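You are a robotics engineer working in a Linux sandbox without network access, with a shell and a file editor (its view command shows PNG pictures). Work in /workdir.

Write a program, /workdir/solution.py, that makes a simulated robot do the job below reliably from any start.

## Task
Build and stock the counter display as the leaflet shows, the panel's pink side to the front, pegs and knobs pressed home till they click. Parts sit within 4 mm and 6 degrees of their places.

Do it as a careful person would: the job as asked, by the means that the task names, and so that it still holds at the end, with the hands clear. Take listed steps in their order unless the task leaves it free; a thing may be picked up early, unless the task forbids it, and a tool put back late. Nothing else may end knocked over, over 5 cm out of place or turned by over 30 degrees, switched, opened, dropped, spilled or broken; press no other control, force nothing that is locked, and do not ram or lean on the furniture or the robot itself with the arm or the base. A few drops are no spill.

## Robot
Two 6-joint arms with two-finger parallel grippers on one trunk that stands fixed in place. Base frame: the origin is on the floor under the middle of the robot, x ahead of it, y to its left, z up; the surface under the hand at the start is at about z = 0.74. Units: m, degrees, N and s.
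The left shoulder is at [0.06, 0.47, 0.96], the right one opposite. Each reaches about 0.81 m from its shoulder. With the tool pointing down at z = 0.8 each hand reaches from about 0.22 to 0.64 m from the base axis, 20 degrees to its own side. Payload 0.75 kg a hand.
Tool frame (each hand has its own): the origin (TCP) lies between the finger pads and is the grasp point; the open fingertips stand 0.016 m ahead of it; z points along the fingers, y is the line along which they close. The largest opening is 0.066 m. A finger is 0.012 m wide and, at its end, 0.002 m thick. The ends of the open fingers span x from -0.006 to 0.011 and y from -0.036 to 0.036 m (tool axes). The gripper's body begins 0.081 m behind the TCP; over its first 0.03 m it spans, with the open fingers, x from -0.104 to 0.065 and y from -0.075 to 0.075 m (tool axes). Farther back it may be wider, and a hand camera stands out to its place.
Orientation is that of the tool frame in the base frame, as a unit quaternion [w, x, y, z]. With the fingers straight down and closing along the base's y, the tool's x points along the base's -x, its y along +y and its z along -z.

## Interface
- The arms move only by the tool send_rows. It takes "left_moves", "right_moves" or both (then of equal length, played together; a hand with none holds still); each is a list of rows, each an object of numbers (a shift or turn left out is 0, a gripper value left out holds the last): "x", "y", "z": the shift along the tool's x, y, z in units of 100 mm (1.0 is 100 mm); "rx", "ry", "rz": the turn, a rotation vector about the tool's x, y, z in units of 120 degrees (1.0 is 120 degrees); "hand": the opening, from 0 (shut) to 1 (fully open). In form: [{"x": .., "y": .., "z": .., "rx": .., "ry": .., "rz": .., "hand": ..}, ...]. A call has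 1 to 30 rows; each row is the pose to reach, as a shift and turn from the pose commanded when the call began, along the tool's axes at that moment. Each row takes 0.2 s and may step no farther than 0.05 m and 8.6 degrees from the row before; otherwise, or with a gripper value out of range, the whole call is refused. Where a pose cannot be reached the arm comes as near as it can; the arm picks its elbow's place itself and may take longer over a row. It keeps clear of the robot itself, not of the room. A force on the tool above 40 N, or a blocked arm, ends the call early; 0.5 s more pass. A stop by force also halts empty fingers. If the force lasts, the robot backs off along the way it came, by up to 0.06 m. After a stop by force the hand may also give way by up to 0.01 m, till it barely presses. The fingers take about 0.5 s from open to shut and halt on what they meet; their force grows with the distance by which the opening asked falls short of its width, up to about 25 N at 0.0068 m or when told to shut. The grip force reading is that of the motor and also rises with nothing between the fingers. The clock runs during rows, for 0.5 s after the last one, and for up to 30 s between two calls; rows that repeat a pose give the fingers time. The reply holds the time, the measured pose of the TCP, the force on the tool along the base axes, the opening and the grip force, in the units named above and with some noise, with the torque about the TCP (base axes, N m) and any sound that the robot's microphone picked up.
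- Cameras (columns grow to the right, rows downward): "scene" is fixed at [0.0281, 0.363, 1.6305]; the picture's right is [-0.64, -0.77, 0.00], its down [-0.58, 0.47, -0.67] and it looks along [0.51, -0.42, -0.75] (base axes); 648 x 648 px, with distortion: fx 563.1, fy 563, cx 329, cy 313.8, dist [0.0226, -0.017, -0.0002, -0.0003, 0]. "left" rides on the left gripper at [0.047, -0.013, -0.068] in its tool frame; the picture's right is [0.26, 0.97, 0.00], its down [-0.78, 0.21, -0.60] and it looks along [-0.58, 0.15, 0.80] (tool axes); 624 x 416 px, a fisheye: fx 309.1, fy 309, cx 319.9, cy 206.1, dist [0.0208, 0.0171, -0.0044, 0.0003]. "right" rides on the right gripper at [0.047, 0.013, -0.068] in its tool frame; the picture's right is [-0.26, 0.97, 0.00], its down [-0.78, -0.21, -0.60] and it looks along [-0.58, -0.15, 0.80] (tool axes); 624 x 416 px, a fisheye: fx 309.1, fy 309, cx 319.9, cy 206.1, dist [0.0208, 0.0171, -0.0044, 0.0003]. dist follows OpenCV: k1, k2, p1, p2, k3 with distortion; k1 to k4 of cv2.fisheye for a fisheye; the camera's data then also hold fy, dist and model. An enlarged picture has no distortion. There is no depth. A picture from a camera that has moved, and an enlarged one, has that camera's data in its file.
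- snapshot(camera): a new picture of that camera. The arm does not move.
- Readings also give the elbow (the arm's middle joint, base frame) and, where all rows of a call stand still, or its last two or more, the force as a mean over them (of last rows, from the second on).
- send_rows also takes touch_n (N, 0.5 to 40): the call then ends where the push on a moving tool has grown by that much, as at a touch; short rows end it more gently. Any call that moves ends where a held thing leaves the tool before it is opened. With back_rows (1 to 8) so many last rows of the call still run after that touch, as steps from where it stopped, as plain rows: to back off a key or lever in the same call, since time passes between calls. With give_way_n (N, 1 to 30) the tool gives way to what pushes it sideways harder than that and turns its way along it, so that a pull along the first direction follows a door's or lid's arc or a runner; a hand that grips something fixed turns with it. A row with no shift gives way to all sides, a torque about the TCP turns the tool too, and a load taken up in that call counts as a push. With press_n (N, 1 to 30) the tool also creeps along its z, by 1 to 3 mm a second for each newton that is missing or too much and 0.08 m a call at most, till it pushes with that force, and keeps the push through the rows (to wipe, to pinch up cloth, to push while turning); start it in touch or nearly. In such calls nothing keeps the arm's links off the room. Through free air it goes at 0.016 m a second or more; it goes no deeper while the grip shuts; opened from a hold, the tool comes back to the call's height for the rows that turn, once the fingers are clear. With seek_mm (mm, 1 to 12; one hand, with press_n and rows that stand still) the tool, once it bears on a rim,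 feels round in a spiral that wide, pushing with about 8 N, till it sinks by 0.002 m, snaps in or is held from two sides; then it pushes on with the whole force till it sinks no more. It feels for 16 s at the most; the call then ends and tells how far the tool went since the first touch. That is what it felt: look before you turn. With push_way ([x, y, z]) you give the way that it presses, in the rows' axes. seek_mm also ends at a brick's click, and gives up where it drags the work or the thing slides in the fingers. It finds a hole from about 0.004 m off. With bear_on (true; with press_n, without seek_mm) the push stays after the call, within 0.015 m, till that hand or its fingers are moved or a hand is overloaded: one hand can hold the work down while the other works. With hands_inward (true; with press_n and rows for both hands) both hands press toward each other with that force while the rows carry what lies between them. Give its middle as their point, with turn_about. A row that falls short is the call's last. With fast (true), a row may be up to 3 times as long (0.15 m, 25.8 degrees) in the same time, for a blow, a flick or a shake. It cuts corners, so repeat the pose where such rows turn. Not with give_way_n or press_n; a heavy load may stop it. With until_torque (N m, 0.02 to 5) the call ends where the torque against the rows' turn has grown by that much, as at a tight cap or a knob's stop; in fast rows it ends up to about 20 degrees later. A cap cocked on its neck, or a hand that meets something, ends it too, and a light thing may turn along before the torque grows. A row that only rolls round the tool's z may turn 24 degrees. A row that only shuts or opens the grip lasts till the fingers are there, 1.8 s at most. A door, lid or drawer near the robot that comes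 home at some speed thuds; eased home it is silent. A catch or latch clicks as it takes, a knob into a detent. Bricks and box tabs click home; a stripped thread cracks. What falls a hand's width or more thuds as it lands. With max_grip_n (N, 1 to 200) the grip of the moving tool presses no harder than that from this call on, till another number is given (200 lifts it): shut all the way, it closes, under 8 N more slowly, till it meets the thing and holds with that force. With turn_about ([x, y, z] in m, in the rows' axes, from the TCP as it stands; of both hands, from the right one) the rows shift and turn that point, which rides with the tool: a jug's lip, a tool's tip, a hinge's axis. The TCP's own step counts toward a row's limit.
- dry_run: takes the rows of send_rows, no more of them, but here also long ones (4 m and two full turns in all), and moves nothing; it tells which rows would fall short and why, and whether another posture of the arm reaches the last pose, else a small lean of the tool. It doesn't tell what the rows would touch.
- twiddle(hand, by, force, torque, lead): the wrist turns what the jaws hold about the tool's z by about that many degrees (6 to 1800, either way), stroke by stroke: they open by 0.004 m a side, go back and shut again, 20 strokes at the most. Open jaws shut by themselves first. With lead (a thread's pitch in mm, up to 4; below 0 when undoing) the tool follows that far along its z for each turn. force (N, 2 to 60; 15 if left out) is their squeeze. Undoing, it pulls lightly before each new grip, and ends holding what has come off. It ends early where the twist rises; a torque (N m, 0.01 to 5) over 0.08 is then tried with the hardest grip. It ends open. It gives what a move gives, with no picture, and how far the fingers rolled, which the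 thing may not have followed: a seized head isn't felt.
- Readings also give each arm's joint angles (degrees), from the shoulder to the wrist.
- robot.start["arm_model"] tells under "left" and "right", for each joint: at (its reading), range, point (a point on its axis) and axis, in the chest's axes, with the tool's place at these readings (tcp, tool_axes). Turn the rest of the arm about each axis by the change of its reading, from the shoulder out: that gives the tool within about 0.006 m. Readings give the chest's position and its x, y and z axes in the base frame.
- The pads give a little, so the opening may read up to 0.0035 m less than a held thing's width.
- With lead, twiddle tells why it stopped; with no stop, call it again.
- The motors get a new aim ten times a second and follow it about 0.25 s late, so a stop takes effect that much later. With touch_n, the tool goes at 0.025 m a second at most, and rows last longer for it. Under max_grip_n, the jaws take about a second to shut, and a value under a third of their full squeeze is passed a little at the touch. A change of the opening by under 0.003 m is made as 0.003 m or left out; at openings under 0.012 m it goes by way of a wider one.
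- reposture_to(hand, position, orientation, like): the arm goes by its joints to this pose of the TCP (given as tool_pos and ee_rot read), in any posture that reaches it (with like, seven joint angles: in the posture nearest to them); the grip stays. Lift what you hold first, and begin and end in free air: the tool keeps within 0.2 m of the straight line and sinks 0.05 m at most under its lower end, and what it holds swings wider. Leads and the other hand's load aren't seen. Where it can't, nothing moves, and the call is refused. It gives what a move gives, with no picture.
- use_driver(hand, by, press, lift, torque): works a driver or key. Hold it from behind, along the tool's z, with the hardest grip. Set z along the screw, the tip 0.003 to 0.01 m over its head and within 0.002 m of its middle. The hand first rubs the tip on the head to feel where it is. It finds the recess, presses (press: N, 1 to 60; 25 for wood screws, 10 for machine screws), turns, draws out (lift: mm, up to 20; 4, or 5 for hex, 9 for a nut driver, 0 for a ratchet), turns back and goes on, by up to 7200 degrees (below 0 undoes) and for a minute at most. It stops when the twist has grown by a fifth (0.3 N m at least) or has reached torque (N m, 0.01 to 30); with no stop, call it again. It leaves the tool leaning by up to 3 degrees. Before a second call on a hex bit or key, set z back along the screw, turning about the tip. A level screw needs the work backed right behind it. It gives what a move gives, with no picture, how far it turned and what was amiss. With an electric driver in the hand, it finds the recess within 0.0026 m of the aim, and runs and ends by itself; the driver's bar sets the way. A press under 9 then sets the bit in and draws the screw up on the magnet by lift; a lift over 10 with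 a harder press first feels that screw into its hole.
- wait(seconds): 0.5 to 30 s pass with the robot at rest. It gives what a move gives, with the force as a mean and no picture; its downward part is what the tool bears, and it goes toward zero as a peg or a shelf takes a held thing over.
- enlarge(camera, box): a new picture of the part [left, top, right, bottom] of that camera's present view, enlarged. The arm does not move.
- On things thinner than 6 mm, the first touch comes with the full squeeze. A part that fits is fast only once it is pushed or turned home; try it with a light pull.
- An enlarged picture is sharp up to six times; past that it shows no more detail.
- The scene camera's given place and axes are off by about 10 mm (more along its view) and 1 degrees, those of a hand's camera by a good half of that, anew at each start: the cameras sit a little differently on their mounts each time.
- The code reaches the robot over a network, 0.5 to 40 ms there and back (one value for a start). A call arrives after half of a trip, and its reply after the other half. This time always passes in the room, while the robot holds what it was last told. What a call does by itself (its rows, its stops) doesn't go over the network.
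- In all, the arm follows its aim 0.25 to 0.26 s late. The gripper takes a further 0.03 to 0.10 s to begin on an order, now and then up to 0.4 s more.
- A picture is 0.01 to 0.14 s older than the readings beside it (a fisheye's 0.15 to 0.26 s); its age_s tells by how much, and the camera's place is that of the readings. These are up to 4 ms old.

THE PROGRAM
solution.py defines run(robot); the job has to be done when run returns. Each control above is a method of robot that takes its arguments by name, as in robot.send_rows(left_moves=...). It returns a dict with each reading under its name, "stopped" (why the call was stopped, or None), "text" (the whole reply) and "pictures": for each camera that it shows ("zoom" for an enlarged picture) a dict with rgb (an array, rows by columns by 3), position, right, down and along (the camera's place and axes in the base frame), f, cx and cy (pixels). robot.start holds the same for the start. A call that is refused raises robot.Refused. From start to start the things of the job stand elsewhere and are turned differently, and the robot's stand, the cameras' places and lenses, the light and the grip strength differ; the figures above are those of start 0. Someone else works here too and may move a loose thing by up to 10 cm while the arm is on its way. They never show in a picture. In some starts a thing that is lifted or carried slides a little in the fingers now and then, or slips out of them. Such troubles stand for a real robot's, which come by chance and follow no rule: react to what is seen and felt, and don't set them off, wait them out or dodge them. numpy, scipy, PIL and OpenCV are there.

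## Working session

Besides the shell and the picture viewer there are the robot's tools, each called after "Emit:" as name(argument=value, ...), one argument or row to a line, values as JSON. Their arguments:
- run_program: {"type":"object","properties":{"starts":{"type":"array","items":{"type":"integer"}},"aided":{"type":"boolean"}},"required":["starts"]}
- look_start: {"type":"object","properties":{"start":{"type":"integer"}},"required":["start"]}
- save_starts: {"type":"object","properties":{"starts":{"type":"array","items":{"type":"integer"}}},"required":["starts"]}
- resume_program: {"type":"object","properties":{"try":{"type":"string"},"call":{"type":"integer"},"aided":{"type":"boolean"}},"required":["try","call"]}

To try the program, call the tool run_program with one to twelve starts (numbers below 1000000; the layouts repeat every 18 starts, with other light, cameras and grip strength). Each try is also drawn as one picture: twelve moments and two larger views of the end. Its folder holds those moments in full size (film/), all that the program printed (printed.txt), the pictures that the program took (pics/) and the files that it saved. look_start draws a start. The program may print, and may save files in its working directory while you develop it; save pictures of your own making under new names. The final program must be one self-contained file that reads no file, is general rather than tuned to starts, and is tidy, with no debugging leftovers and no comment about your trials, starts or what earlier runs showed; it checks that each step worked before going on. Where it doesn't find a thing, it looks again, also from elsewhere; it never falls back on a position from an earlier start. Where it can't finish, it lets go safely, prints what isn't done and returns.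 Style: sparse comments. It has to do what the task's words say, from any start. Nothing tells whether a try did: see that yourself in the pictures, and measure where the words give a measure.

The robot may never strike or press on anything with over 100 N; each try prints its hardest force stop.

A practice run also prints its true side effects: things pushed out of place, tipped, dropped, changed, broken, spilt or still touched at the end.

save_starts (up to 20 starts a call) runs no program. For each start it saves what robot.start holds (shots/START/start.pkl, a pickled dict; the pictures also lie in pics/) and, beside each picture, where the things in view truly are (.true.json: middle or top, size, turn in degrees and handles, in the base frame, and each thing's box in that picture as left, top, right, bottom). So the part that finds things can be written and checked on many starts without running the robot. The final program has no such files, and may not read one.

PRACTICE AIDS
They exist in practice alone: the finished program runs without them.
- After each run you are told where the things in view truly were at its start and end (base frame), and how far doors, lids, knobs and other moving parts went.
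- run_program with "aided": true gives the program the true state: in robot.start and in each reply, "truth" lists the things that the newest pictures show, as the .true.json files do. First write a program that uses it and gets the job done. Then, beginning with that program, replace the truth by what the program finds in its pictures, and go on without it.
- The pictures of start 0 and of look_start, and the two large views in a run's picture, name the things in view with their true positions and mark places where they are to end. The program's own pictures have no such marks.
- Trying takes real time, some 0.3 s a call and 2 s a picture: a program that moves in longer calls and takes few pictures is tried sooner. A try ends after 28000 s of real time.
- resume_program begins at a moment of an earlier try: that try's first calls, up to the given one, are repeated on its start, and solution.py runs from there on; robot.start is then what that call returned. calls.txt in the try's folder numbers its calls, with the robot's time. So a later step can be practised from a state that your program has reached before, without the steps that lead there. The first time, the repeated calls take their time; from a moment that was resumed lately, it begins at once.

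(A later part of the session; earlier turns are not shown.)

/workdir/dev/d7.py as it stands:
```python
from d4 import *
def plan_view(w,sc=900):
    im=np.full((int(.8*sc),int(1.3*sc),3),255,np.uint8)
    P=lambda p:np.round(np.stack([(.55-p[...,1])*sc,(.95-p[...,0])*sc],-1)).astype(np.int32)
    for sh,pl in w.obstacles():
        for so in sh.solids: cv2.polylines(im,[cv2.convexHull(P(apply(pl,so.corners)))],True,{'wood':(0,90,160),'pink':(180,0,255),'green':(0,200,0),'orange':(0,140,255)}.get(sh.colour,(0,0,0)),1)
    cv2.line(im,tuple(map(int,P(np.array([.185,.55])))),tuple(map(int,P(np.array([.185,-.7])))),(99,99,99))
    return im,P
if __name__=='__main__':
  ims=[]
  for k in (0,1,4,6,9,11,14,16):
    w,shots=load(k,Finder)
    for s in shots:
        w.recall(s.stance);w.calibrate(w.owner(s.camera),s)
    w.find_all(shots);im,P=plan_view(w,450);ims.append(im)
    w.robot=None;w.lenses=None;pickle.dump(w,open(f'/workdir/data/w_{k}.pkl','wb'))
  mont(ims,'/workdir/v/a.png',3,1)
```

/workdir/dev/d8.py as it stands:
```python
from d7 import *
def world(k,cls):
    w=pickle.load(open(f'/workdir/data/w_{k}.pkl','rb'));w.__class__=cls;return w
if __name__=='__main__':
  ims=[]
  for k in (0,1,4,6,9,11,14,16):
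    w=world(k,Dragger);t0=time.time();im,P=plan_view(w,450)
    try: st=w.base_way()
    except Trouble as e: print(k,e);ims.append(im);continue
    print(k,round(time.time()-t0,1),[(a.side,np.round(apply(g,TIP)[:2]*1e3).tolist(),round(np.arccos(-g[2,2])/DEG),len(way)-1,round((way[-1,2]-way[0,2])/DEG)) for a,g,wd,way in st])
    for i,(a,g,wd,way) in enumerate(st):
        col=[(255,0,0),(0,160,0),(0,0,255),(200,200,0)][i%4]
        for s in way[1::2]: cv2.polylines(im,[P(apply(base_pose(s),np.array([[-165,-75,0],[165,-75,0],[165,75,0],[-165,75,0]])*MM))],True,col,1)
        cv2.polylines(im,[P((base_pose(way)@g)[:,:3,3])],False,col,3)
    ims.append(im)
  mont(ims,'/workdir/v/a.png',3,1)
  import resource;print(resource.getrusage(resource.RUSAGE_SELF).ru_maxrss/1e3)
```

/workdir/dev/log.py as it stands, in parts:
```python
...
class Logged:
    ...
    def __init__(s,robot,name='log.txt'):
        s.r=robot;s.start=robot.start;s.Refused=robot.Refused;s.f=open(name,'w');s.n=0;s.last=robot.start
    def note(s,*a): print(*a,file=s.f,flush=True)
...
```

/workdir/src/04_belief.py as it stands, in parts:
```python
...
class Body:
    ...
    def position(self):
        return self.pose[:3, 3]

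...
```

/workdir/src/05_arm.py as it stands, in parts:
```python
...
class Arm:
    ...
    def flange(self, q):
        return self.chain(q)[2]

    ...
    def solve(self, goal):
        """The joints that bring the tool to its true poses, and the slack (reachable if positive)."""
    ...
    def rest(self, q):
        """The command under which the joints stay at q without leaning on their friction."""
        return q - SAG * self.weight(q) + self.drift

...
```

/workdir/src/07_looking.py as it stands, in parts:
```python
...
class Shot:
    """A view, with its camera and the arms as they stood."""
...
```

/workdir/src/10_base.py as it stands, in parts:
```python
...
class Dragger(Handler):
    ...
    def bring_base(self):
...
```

Emit:
run_program(
  starts=[14,6,11],
)

```text
start 14: the program crashed; ended at 45 s after 25 calls; force stops 0; side effects: none; picture: runs/018_start14/film.png
truly, at the start (base frame, m): display base middle [0.579, -0.111, 0.757], turned -82.0 degrees; grooved post middle [0.555, 0.28, 0.854], turned -180.0 degrees; grooved post middle [0.555, 0.21, 0.854], turned -180.0 degrees; pink peg panel middle [0.746, 0.2, 0.81], turned -90.0 degrees; header sign middle [0.695, 0.2, 0.769], turned -90.0 degrees; red hair tie card middle [0.625, -0.442, 0.784], turned -90.0 degrees; yellow hair tie card middle [0.565, -0.358, 0.784], turned -90.0 degrees; blue hair tie card middle [0.625, -0.358, 0.784], turned -90.0 degrees; purple hair tie card middle [0.565, -0.442, 0.784], turned -90.0 degrees; black elastics tub middle [0.321, -0.28, 0.761], turned 93.0 degrees; orange elastics tub middle [0.714, -0.351, 0.761], turned -6.0 degrees; green elastics tub middle [0.337, 0.09, 0.761], turned 44.0 degrees; pink post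 knob middle [0.466, 0.296, 0.755], turned -70.0 degrees; pink post knob middle [0.589, 0.119, 0.752], turned 162.0 degrees; display peg middle [0.466, -0.331, 0.761], turned -90.0 degrees; display peg middle [0.466, -0.377, 0.761], turned -90.0 degrees
truly, at the end (base frame, m): display base middle [0.579, -0.111, 0.757], turned -82.0 degrees; grooved post middle [0.555, 0.28, 0.854], turned -180.0 degrees; grooved post middle [0.555, 0.21, 0.854], turned -180.0 degrees; pink peg panel middle [0.746, 0.2, 0.81], turned -90.0 degrees; header sign middle [0.695, 0.2, 0.769], turned -90.0 degrees; red hair tie card middle [0.625, -0.442, 0.784], turned -90.0 degrees; yellow hair tie card middle [0.565, -0.358, 0.784], turned -90.0 degrees; blue hair tie card middle [0.625, -0.358, 0.784], turned -90.0 degrees; purple hair tie card middle [0.565, -0.442, 0.784], turned -90.0 degrees; black elastics tub middle [0.321, -0.28, 0.761], turned 93.0 degrees; orange elastics tub middle [0.714, -0.351, 0.761], turned -6.0 degrees; green elastics tub middle [0.337, 0.09, 0.761], turned 44.0 degrees; pink post knob middle [0.466, 0.296, 0.755], turned -70.0 degrees; pink post knob middle [0.589, 0.119, 0.752], turned 162.0 degrees; display peg middle [0.466, -0.331, 0.761], turned -90.0 degrees; display peg middle [0.466, -0.377, 0.761], turned -90.0 degrees
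Traceback (most recent call last):
  File "solution.py", line 5, in run
    job.survey();checkpoint(job,'survey')
                 ~~~~~~~~~~^^^^^^^^^^^^^^
  File "/workdir/dev/harness.py", line 11, in checkpoint
    with open(name+'.pkl','wb') as f: pickle.dump((job,r.n+getattr(r,'before',0)),f)
                                                       ~~~^~~~~~~~~~~~~~~~~~~~~~
TypeError: unsupported operand type(s) for +: 'int' and 'function'

start 6: the program crashed; ended at 45 s after 25 calls; force stops 0; side effects: none; picture: runs/018_start6/film.png
truly, at the start (base frame, m): display base middle [0.577, -0.071, 0.757], turned 90.0 degrees; grooved post middle [0.555, 0.28, 0.854], turned -180.0 degrees; grooved post middle [0.555, 0.21, 0.854], turned -180.0 degrees; pink peg panel middle [0.746, 0.2, 0.81], turned -90.0 degrees; header sign middle [0.695, 0.2, 0.769], turned -90.0 degrees; red hair tie card middle [0.625, -0.442, 0.784], turned -90.0 degrees; yellow hair tie card middle [0.565, -0.358, 0.784], turned -90.0 degrees; blue hair tie card middle [0.625, -0.358, 0.784], turned -90.0 degrees; purple hair tie card middle [0.565, -0.442, 0.784], turned -90.0 degrees; black elastics tub middle [0.393, 0.206, 0.761], turned 9.0 degrees; orange elastics tub middle [0.376, -0.051, 0.761], turned 50.0 degrees; green elastics tub middle [0.393, 0.123, 0.761], turned -21.0 degrees; pink post knob middle [0.46, 0.248, 0.76], turned -90.0 degrees; pink post knob middle [0.427, 0.019, 0.752], turned 119.0 degrees; display peg middle [0.466, -0.331, 0.761], turned -90.0 degrees; display peg middle [0.466, -0.377, 0.761], turned -90.0 degrees
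truly, at the end (base frame, m): display base middle [0.577, -0.071, 0.757], turned 90.0 degrees; grooved post middle [0.555, 0.28, 0.854], turned -180.0 degrees; grooved post middle [0.555, 0.21, 0.854], turned -180.0 degrees; pink peg panel middle [0.746, 0.2, 0.81], turned -90.0 degrees; header sign middle [0.695, 0.2, 0.769], turned -90.0 degrees; red hair tie card middle [0.625, -0.442, 0.784], turned -90.0 degrees; yellow hair tie card middle [0.565, -0.358, 0.784], turned -90.0 degrees; blue hair tie card middle [0.625, -0.358, 0.784], turned -90.0 degrees; purple hair tie card middle [0.565, -0.442, 0.784], turned -90.0 degrees; black elastics tub middle [0.393, 0.206, 0.761], turned 9.0 degrees; orange elastics tub middle [0.376, -0.051, 0.761], turned 50.0 degrees; green elastics tub middle [0.393, 0.123, 0.761], turned -21.0 degrees; pink post knob middle [0.46, 0.248, 0.76], turned -90.0 degrees; pink post knob middle [0.427, 0.019, 0.752], turned 119.0 degrees; display peg middle [0.466, -0.331, 0.761], turned -90.0 degrees; display peg middle [0.466, -0.377, 0.761], turned -90.0 degrees
Traceback (most recent call last):
  File "solution.py", line 5, in run
    job.survey();checkpoint(job,'survey')
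                 ~~~~~~~~~~^^^^^^^^^^^^^^
  File "/workdir/dev/harness.py", line 11, in checkpoint
    with open(name+'.pkl','wb') as f: pickle.dump((job,r.n+getattr(r,'before',0)),f)
                                                       ~~~^~~~~~~~~~~~~~~~~~~~~~
TypeError: unsupported operand type(s) for +: 'int' and 'function'

start 11: the program crashed; ended at 44 s after 25 calls; force stops 0; side effects: none; picture: runs/018_start11/film.png
truly, at the start (base frame, m): display base middle [0.354, -0.033, 0.757], turned -180.0 degrees; grooved post middle [0.555, 0.28, 0.854], turned -180.0 degrees; grooved post middle [0.555, 0.21, 0.854], turned -180.0 degrees; pink peg panel middle [0.746, 0.2, 0.81], turned -90.0 degrees; header sign middle [0.695, 0.2, 0.769], turned -90.0 degrees; red hair tie card middle [0.625, -0.442, 0.784], turned -90.0 degrees; yellow hair tie card middle [0.565, -0.358, 0.784], turned -90.0 degrees; blue hair tie card middle [0.625, -0.358, 0.784], turned -90.0 degrees; purple hair tie card middle [0.565, -0.442, 0.784], turned -90.0 degrees; black elastics tub middle [0.362, 0.131, 0.761], turned 100.0 degrees; orange elastics tub middle [0.392, -0.16, 0.761], turned 13.0 degrees; green elastics tub middle [0.615, 0.18, 0.761], turned 121.0 degrees; pink post knob middle [0.504, 0.343, 0.754], turned 42.0 degrees; pink post knob middle [0.464, 0.235, 0.76], turned 71.0 degrees; display peg middle [0.466, -0.331, 0.761], turned -90.0 degrees; display peg middle [0.466, -0.377, 0.761], turned -90.0 degrees
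truly, at the end (base frame, m): display base middle [0.354, -0.033, 0.757], turned -180.0 degrees; grooved post middle [0.555, 0.28, 0.854], turned -180.0 degrees; grooved post middle [0.555, 0.21, 0.854], turned -180.0 degrees; pink peg panel middle [0.746, 0.2, 0.81], turned -90.0 degrees; header sign middle [0.695, 0.2, 0.769], turned -90.0 degrees; red hair tie card middle [0.625, -0.442, 0.784], turned -90.0 degrees; yellow hair tie card middle [0.565, -0.358, 0.784], turned -90.0 degrees; blue hair tie card middle [0.625, -0.358, 0.784], turned -90.0 degrees; purple hair tie card middle [0.565, -0.442, 0.784], turned -90.0 degrees; black elastics tub middle [0.362, 0.131, 0.761], turned 100.0 degrees; orange elastics tub middle [0.392, -0.16, 0.761], turned 13.0 degrees; green elastics tub middle [0.615, 0.18, 0.761], turned 121.0 degrees; pink post knob middle [0.504, 0.343, 0.754], turned 42.0 degrees; pink post knob middle [0.464, 0.235, 0.76], turned 71.0 degrees; display peg middle [0.466, -0.331, 0.761], turned -90.0 degrees; display peg middle [0.466, -0.377, 0.761], turned -90.0 degrees
Traceback (most recent call last):
  File "solution.py", line 5, in run
    job.survey();checkpoint(job,'survey')
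                 ~~~~~~~~~~^^^^^^^^^^^^^^
  File "/workdir/dev/harness.py", line 11, in checkpoint
    with open(name+'.pkl','wb') as f: pickle.dump((job,r.n+getattr(r,'before',0)),f)
                                                       ~~~^~~~~~~~~~~~~~~~~~~~~~
TypeError: unsupported operand type(s) for +: 'int' and 'function'
```

```bash
cd /workdir; sed -i "s/s.n=0;s.last=robot.start/s.n=0;s.before=0;s.last=robot.start/" dev/log.py
cat > dev/dry.py <<'EOF'
from d8 import *
import traceback,lib
def dry(cls):
    class Dry(cls):
        rows=0;calls=0;pics=0;worst=9
        def send(s,arm,commands,hand=None,**o):
            s.calls+=1;s.rows+=len(commands)
            if hand is not None: arm.width=hand if hand>0 else getattr(s,'_thick',.01)
            return True
        def follow(s,arm,path,force=None,hold=1,hand=None):
            cls.follow(s,arm,path,force,hold,hand);arm.drift*=0;arm.joints=np.array(path[-1]);arm.command=arm.flange(arm.rest(arm.joints));return True
        def resume(s,arm): arm.calls=0
        def settle(s,arm,goal,*a,**k): arm.joints=arm.solve(goal)[0];return True
        def shoot(s,camera,target=None,radius=None): s.pics+=1;return Shot(None,camera,s.arms)
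        def study(s,shot,body,least=.5): return .9,100
        def clasp(s,arm,body,grasp,thickness,*a,**k): s._thick=thickness;return cls.clasp(s,arm,body,grasp,thickness,*a,**k)
    return Dry
def dry_world(k,cls):
    w=world(k,dry(cls));lib.print=lambda *a,**k:None
    for a in w.arms: a.joints=a.solve(aim((0.27,0.45*a.sign,1.07),0,5*DEG))[0]
    return w
if __name__=='__main__':
    for k in map(int,sys.argv[1:]):
        w=dry_world(k,Dragger);t0=time.time()
        try: w.bring_base()
        except Exception: traceback.print_exc(limit=-3)
        print(k,w.rows,w.calls,w.pics,round(time.time()-t0,1),[np.round(b.position[:2],2).tolist() for b in [w.base]+w.tubs+w.knobs])
EOF
cd dev; python3 dry.py 0 1 4 6 11 14 16
```

```text
0 375 41 13 7.8 [[0.36, -0.01], [0.38, 0.24], [0.33, -0.31], [0.38, -0.38], [0.46, 0.34], [0.52, 0.28]]
1 346 40 12 4.8 [[0.36, -0.01], [0.28, -0.27], [0.38, -0.3], [0.32, -0.36], [0.38, 0.24], [0.48, 0.35]]
4 414 50 14 9.0 [[0.36, -0.01], [0.36, -0.32], [0.38, 0.24], [0.46, 0.36], [0.28, 0.24], [0.48, 0.28]]
6 530 67 23 10.5 [[0.36, -0.01], [0.36, 0.24], [0.38, -0.36], [0.26, 0.24], [0.38, 0.32], [0.46, 0.25]]
11 251 33 12 3.7 [[0.36, -0.01], [0.36, 0.24], [0.34, -0.38], [0.62, 0.18], [0.51, 0.35], [0.47, 0.24]]
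14 299 40 12 5.1 [[0.36, -0.01], [0.3, -0.32], [0.72, -0.36], [0.34, 0.24], [0.48, 0.29], [0.44, 0.36]]
16 387 41 12 5.1 [[0.36, -0.01], [0.38, 0.24], [0.26, -0.32], [0.35, -0.3], [0.36, 0.32], [0.46, 0.38]]
```

Emit:
run_program(
  starts=[14,6,11],
)

```text
start 14: the program crashed; ended at 110 s after 57 calls; force stops 0; side effects: none; picture: runs/019_start14/film.png
truly, at the start (base frame, m): display base middle [0.579, -0.111, 0.757], turned -82.0 degrees; grooved post middle [0.555, 0.28, 0.854], turned -180.0 degrees; grooved post middle [0.555, 0.21, 0.854], turned -180.0 degrees; pink peg panel middle [0.746, 0.2, 0.81], turned -90.0 degrees; header sign middle [0.695, 0.2, 0.769], turned -90.0 degrees; red hair tie card middle [0.625, -0.442, 0.784], turned -90.0 degrees; yellow hair tie card middle [0.565, -0.358, 0.784], turned -90.0 degrees; blue hair tie card middle [0.625, -0.358, 0.784], turned -90.0 degrees; purple hair tie card middle [0.565, -0.442, 0.784], turned -90.0 degrees; black elastics tub middle [0.321, -0.28, 0.761], turned 93.0 degrees; orange elastics tub middle [0.714, -0.351, 0.761], turned -6.0 degrees; green elastics tub middle [0.337, 0.09, 0.761], turned 44.0 degrees; pink post knob middle [0.466, 0.296, 0.755], turned -70.0 degrees; pink post knob middle [0.589, 0.119, 0.752], turned 162.0 degrees; display peg middle [0.466, -0.331, 0.761], turned -90.0 degrees; display peg middle [0.466, -0.377, 0.761], turned -90.0 degrees
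truly, at the end (base frame, m): display base middle [0.579, -0.111, 0.757], turned -82.0 degrees; grooved post middle [0.555, 0.28, 0.854], turned -180.0 degrees; grooved post middle [0.555, 0.21, 0.854], turned -180.0 degrees; pink peg panel middle [0.746, 0.2, 0.81], turned -90.0 degrees; header sign middle [0.695, 0.2, 0.769], turned -90.0 degrees; red hair tie card middle [0.625, -0.442, 0.784], turned -90.0 degrees; yellow hair tie card middle [0.565, -0.358, 0.784], turned -90.0 degrees; blue hair tie card middle [0.625, -0.358, 0.784], turned -90.0 degrees; purple hair tie card middle [0.565, -0.442, 0.784], turned -90.0 degrees; black elastics tub middle [0.296, -0.318, 0.761], turned 32.0 degrees; orange elastics tub middle [0.714, -0.351, 0.761], turned -6.0 degrees; green elastics tub middle [0.33, 0.243, 0.761], turned -16.0 degrees; pink post knob middle [0.466, 0.296, 0.755], turned -70.0 degrees; pink post knob middle [0.614, 0.201, 0.752], turned 156.0 degrees; display peg middle [0.466, -0.331, 0.761], turned -90.0 degrees; display peg middle [0.466, -0.377, 0.761], turned -90.0 degrees
CHECKPOINT survey call 25
Traceback (most recent call last):
  File "solution.py", line 6, in run
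    job.bring_base();where(job,[job.base]+job.tubs+job.knobs);checkpoint(job,'base');print(time.time()-t0,time.process_time())
    ~~~~~~~~~~~~~~^^
  File "/workdir/src/10_base.py", line 175, in bring_base
    self.set_aside(body, swept)
    ~~~~~~~~~~~~~~^^^^^^^^^^^^^
  File "/workdir/src/10_base.py", line 131, in set_aside
    arm, opening = self.take_round(body, targets)
                   ~~~~~~~~~~~~~~~^^^^^^^^^^^^^^^
  File "/workdir/src/10_base.py", line 118, in take_round
    self.approach(arm, body, grasp, opening, level(3, 0) if tub else variances(np.array([2, 2, 2]), 0), 0.04)
    ~~~~~~~~~~~~~^^^^^^^^^^^^^^^^^^^^^^^^^^^^^^^^^^^^^^^^^^^^^^^^^^^^^^^^^^^^^^^^^^^^^^^^^^^^^^^^^^^^^^^^^^^^
  File "/workdir/src/09_handling.py", line 90, in approach
    raise Lost(f"the {body.name} is not where it was")
lib.Lost: the knob is not where it was

start 6: the program ran to its end; ended at 231 s after 144 calls; force stops 0; side effects: none; picture: runs/019_start6/film.png
truly, at the start (base frame, m): display base middle [0.577, -0.071, 0.757], turned 90.0 degrees; grooved post middle [0.555, 0.28, 0.854], turned -180.0 degrees; grooved post middle [0.555, 0.21, 0.854], turned -180.0 degrees; pink peg panel middle [0.746, 0.2, 0.81], turned -90.0 degrees; header sign middle [0.695, 0.2, 0.769], turned -90.0 degrees; red hair tie card middle [0.625, -0.442, 0.784], turned -90.0 degrees; yellow hair tie card middle [0.565, -0.358, 0.784], turned -90.0 degrees; blue hair tie card middle [0.625, -0.358, 0.784], turned -90.0 degrees; purple hair tie card middle [0.565, -0.442, 0.784], turned -90.0 degrees; black elastics tub middle [0.393, 0.206, 0.761], turned 9.0 degrees; orange elastics tub middle [0.376, -0.051, 0.761], turned 50.0 degrees; green elastics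 tub middle [0.393, 0.123, 0.761], turned -21.0 degrees; pink post knob middle [0.46, 0.248, 0.76], turned -90.0 degrees; pink post knob middle [0.427, 0.019, 0.752], turned 119.0 degrees; display peg middle [0.466, -0.331, 0.761], turned -90.0 degrees; display peg middle [0.466, -0.377, 0.761], turned -90.0 degrees
truly, at the end (base frame, m): display base middle [0.382, 0.024, 0.757], turned -65.0 degrees; grooved post middle [0.555, 0.28, 0.854], turned -180.0 degrees; grooved post middle [0.555, 0.21, 0.854], turned -180.0 degrees; pink peg panel middle [0.746, 0.2, 0.81], turned -90.0 degrees; header sign middle [0.695, 0.2, 0.769], turned -90.0 degrees; red hair tie card middle [0.625, -0.442, 0.784], turned -90.0 degrees; yellow hair tie card middle [0.565, -0.358, 0.784], turned -90.0 degrees; blue hair tie card middle [0.625, -0.358, 0.784], turned -90.0 degrees; purple hair tie card middle [0.565, -0.442, 0.784], turned -90.0 degrees; black elastics tub middle [0.359, 0.24, 0.761], turned -51.0 degrees; orange elastics tub middle [0.28, -0.341, 0.761], turned 51.0 degrees; green elastics tub middle [0.259, 0.237, 0.761], turned 9.0 degrees; pink post knob middle [0.46, 0.248, 0.76], turned -90.0 degrees; pink post knob middle [0.379, 0.32, 0.752], turned 179.0 degrees; display peg middle [0.466, -0.331, 0.761], turned -90.0 degrees; display peg middle [0.466, -0.377, 0.761], turned -90.0 degrees
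CHECKPOINT survey call 25
base[0.358,-0.006,0.774] black[0.36,0.24,0.781] orang[0.28,-0.341,0.781] green[0.261,0.238,0.782] knob[0.38,0.32,0.752] knob[0.461,0.248,0.758]
CHECKPOINT base call 144
254.18494629859924 22.414541125

start 11: the program crashed; ended at 157 s after 92 calls; force stops 0; side effects: none; picture: runs/019_start11/film.png
truly, at the start (base frame, m): display base middle [0.354, -0.033, 0.757], turned -180.0 degrees; grooved post middle [0.555, 0.28, 0.854], turned -180.0 degrees; grooved post middle [0.555, 0.21, 0.854], turned -180.0 degrees; pink peg panel middle [0.746, 0.2, 0.81], turned -90.0 degrees; header sign middle [0.695, 0.2, 0.769], turned -90.0 degrees; red hair tie card middle [0.625, -0.442, 0.784], turned -90.0 degrees; yellow hair tie card middle [0.565, -0.358, 0.784], turned -90.0 degrees; blue hair tie card middle [0.625, -0.358, 0.784], turned -90.0 degrees; purple hair tie card middle [0.565, -0.442, 0.784], turned -90.0 degrees; black elastics tub middle [0.362, 0.131, 0.761], turned 100.0 degrees; orange elastics tub middle [0.392, -0.16, 0.761], turned 13.0 degrees; green elastics tub middle [0.615, 0.18, 0.761], turned 121.0 degrees; pink post knob middle [0.504, 0.343, 0.754], turned 42.0 degrees; pink post knob middle [0.464, 0.235, 0.76], turned 71.0 degrees; display peg middle [0.466, -0.331, 0.761], turned -90.0 degrees; display peg middle [0.466, -0.377, 0.761], turned -90.0 degrees
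truly, at the end (base frame, m): display base middle [0.364, -0.017, 0.757], turned -94.0 degrees; grooved post middle [0.555, 0.28, 0.854], turned -180.0 degrees; grooved post middle [0.555, 0.21, 0.854], turned -180.0 degrees; pink peg panel middle [0.746, 0.2, 0.81], turned -90.0 degrees; header sign middle [0.695, 0.2, 0.769], turned -90.0 degrees; red hair tie card middle [0.625, -0.442, 0.784], turned -90.0 degrees; yellow hair tie card middle [0.565, -0.358, 0.784], turned -90.0 degrees; blue hair tie card middle [0.625, -0.358, 0.784], turned -90.0 degrees; purple hair tie card middle [0.565, -0.442, 0.784], turned -90.0 degrees; black elastics tub middle [0.353, 0.241, 0.761], turned 40.0 degrees; orange elastics tub middle [0.339, -0.383, 0.761], turned -47.0 degrees; green elastics tub middle [0.615, 0.18, 0.761], turned 121.0 degrees; pink post knob middle [0.504, 0.343, 0.754], turned 42.0 degrees; pink post knob middle [0.464, 0.235, 0.76], turned 71.0 degrees; display peg middle [0.466, -0.331, 0.761], turned -90.0 degrees; display peg middle [0.466, -0.377, 0.761], turned -90.0 degrees
CHECKPOINT survey call 25
Traceback (most recent call last):
  File "solution.py", line 6, in run
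    job.bring_base();where(job,[job.base]+job.tubs+job.knobs);checkpoint(job,'base');print(time.time()-t0,time.process_time())
    ~~~~~~~~~~~~~~^^
  File "/workdir/src/10_base.py", line 176, in bring_base
    self.stroke(*strokes[0])
    ~~~~~~~~~~~^^^^^^^^^^^^^
  File "/workdir/src/10_base.py", line 137, in stroke
    self.approach(arm, self.base, grasp, wall + 0.016, level(2, 1))
    ~~~~~~~~~~~~~^^^^^^^^^^^^^^^^^^^^^^^^^^^^^^^^^^^^^^^^^^^^^^^^^^
  File "/workdir/src/09_handling.py", line 87, in approach
    self.travel(arm, backed(body.pose @ grasp, STAND_OFF), hand=opening)
    ~~~~~~~~~~~^^^^^^^^^^^^^^^^^^^^^^^^^^^^^^^^^^^^^^^^^^^^^^^^^^^^^^^^^
  File "/workdir/src/06_motion.py", line 178, in travel
    raise Trouble(f"out of the {arm.side} arm's reach")
lib.Trouble: out of the left arm's reach
```

```bash
cd /workdir; for k in 6 11; do grep "LEG" runs/019_start$k/log.txt | sed 's/\(\.[0-9]\)[0-9]*/\1/g; s/  */ /g'; echo; done; sed -n '26,42p' runs/019_start6/log.txt | cut -c1-200
```

```text
LEG True True [-7.8 3.2] 2.7 [ 4.8 2.0 -4.6 -0.4 0.2 -1.4] [-0.6 0.1 -0.5 1.1 0.3 0.8 ] 0.0 [19.2 14.7 -6.1]
LEG True True [-11.3 2.3 ] 6.7 [ 1.9 -0.0 1.9 0.2 1.2 -1.4] [ 2.9 -0.4 2.4 0.1 1.1 5.2] 0.0 [19.4 11.9 -0.7]
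LEG True True [-13.8 11.6] 10.7 [ 4.7 -1.7 2.6 0.4 1.0 -0.4] [ 5.9 -0.7 2.8 0.3 0.9 10.3] 0.0 [15.1 9.1 -0.7]
LEG True True [-7.9 19.4] 7.3 [-4.1 -6.0 -1.0 1.0 0.1 -1.5] [ 0.5 0.1 -0.2 1.5 0.2 5.8 ] 0.0 [-12.2 -13.5 -0.5]
LEG True True [-4.7 22.7] 7.5 [-10.7 -0.4 1.4 0.3 -0.8 -2.4] [ 0.8 -0.5 1.2 0.3 -1.0 5.0] 0.0 [ -6.4 -16.9 -0.2]
LEG True False [-1.8 4.1] 2.0 [-2.4 3.6 2.4 -0.1 -0.0 -2.0] [-0.7 -1.0 2.4 -0.1 -0.0 0.0] 0.0 [-16. -26.2 0.7]

LEG True True [-0.9 -6.3] -7.7 [-1.5 1.9 1.6 0.3 -0.4 2.1] [-0.8 0.4 1.8 0.3 -0.5 -5.5] 0.0 [17.7 17.5 0.5]
LEG True True [ 3.1 -15.5] -12.5 [-3.3 -2.2 1.0 0.8 -0.3 2.8] [ 0.0 0.6 1.0 0.9 -0.4 -9.7] 0.0 [11.8 17.2 0. ]
LEG True True [-4.9 2.2] -2.2 [ 5.0 1.8 -0.3 -0.4 0.5 0.6] [ 1.0 0.0 -0.0 -0.2 0.5 -1.6] 0.0 [13.1 9.4 -1.5]
LEG True True [-0.9 -1.3] -7.9 [-2.3 3.8 -0.1 -0.6 -0.3 1.9] [ 2.2 0.3 0.1 -0.5 -0.1 -5.9] 0.0 [ -9.2 -20.8 3.9]
LEG True True [ 6.1 -4.0] -5.0 [-8.6 -0.7 0.4 -0.1 -0.9 1.1] [ 0.9 0.1 0.6 -0.0 -0.7 -3.8] 0.0 [-18.7 -20.7 -0.3]

#26 send_rows {'left_moves': 14} [0.3941, 0.2074, 0.8247] F[-9.5, 8.1, 3.4] w0.0561 g0.2 left joints allow a turn about the tool's z of: [250.0, -90.0]
#27 enlarge {'camera': 'left', 'box': [234, 19, 405, 190]} 
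#28 send_rows {'left_moves': 6} [0.3961, 0.2056, 0.7985] F[-9.2, 7.4, 2.6] w0.0561 g0.1 left joints allow a turn about the tool's z of: [250.0, -90.0]
#29 enlarge {'camera': 'left', 'box': [227, 25, 429, 227]} 
#30 send_rows {'left_moves': 7} [0.3955, 0.2059, 0.7781] F[2.4, -1.1, 6.0] w0.0561 g0.1 left joints allow a turn about the tool's z of: [250.0, -90.0]
#31 send_rows {'left_moves': 1} [0.3959, 0.2059, 0.7773] F[4.89, -4.32, 8.99] w0.0403 g27.9 left joints allow a turn about the tool's z of: [250.0, -90.0]
#32 send_rows {'left_moves': 8} [0.3965, 0.2075, 0.8221] F[-0.2, 0.7, -8.2] w0.0403 g28.1 left joints allow a turn about the tool's z of: [250.0, -100.0]
#33 send_rows {'left_moves': 12} [0.3632, 0.2352, 0.8182] F[10.6, -9.4, -4.2] w0.0403 g27.7 left joints allow a turn about the tool's z of: [190.0, -160.0]
#34 send_rows {'left_moves': 7} [0.3623, 0.2356, 0.7823] F[3.0, -2.1, 5.1] w0.0403 g27.9 left joints allow a turn about the tool's z of: [190.0, -160.0]
#35 send_rows {'left_moves': 6} [0.3624, 0.2349, 0.7773] F[-8.4, 6.2, 7.8] w0.0403 g27.9 left joints allow a turn about the tool's z of: [190.0, -160.0]
#36 send_rows {'left_moves': 1} [0.3624, 0.2348, 0.7774] F[1.0, -1.23, -0.01] w0.0563 g0.0 left joints allow a turn about the tool's z of: [190.0, -160.0]
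#37 send_rows {'left_moves': 8} [0.3631, 0.2356, 0.8228] F[0.1, -0.7, -8.4] w0.0563 g0.0 left joints allow a turn about the tool's z of: [190.0, -160.0]
#38 send_rows {'right_moves': 19} [0.3792, -0.0485, 0.8249] F[-11.1, -15.1, 2.0] w0.0561 g0.0 right joints allow a turn about the tool's z of: [110.0, -230.0]
#39 enlarge {'camera': 'right', 'box': [225, 21, 402, 198]} 
#40 send_rows {'right_moves': 6} [0.38, -0.049, 0.8012] F[4.7, 3.9, 5.3] w0.0561 g0.0 right joints allow a turn about the tool's z of: [110.0, -230.0]
#41 enlarge {'camera': 'right', 'box': [206, 22, 415, 231]} 
#42 send_rows {'right_moves': 7} [0.3799, -0.0483, 0.779] F[4.6, 4.4, 4.8] w0.0561 g0.0 right joints allow a turn about the tool's z of: [110.0, -230.0]
```

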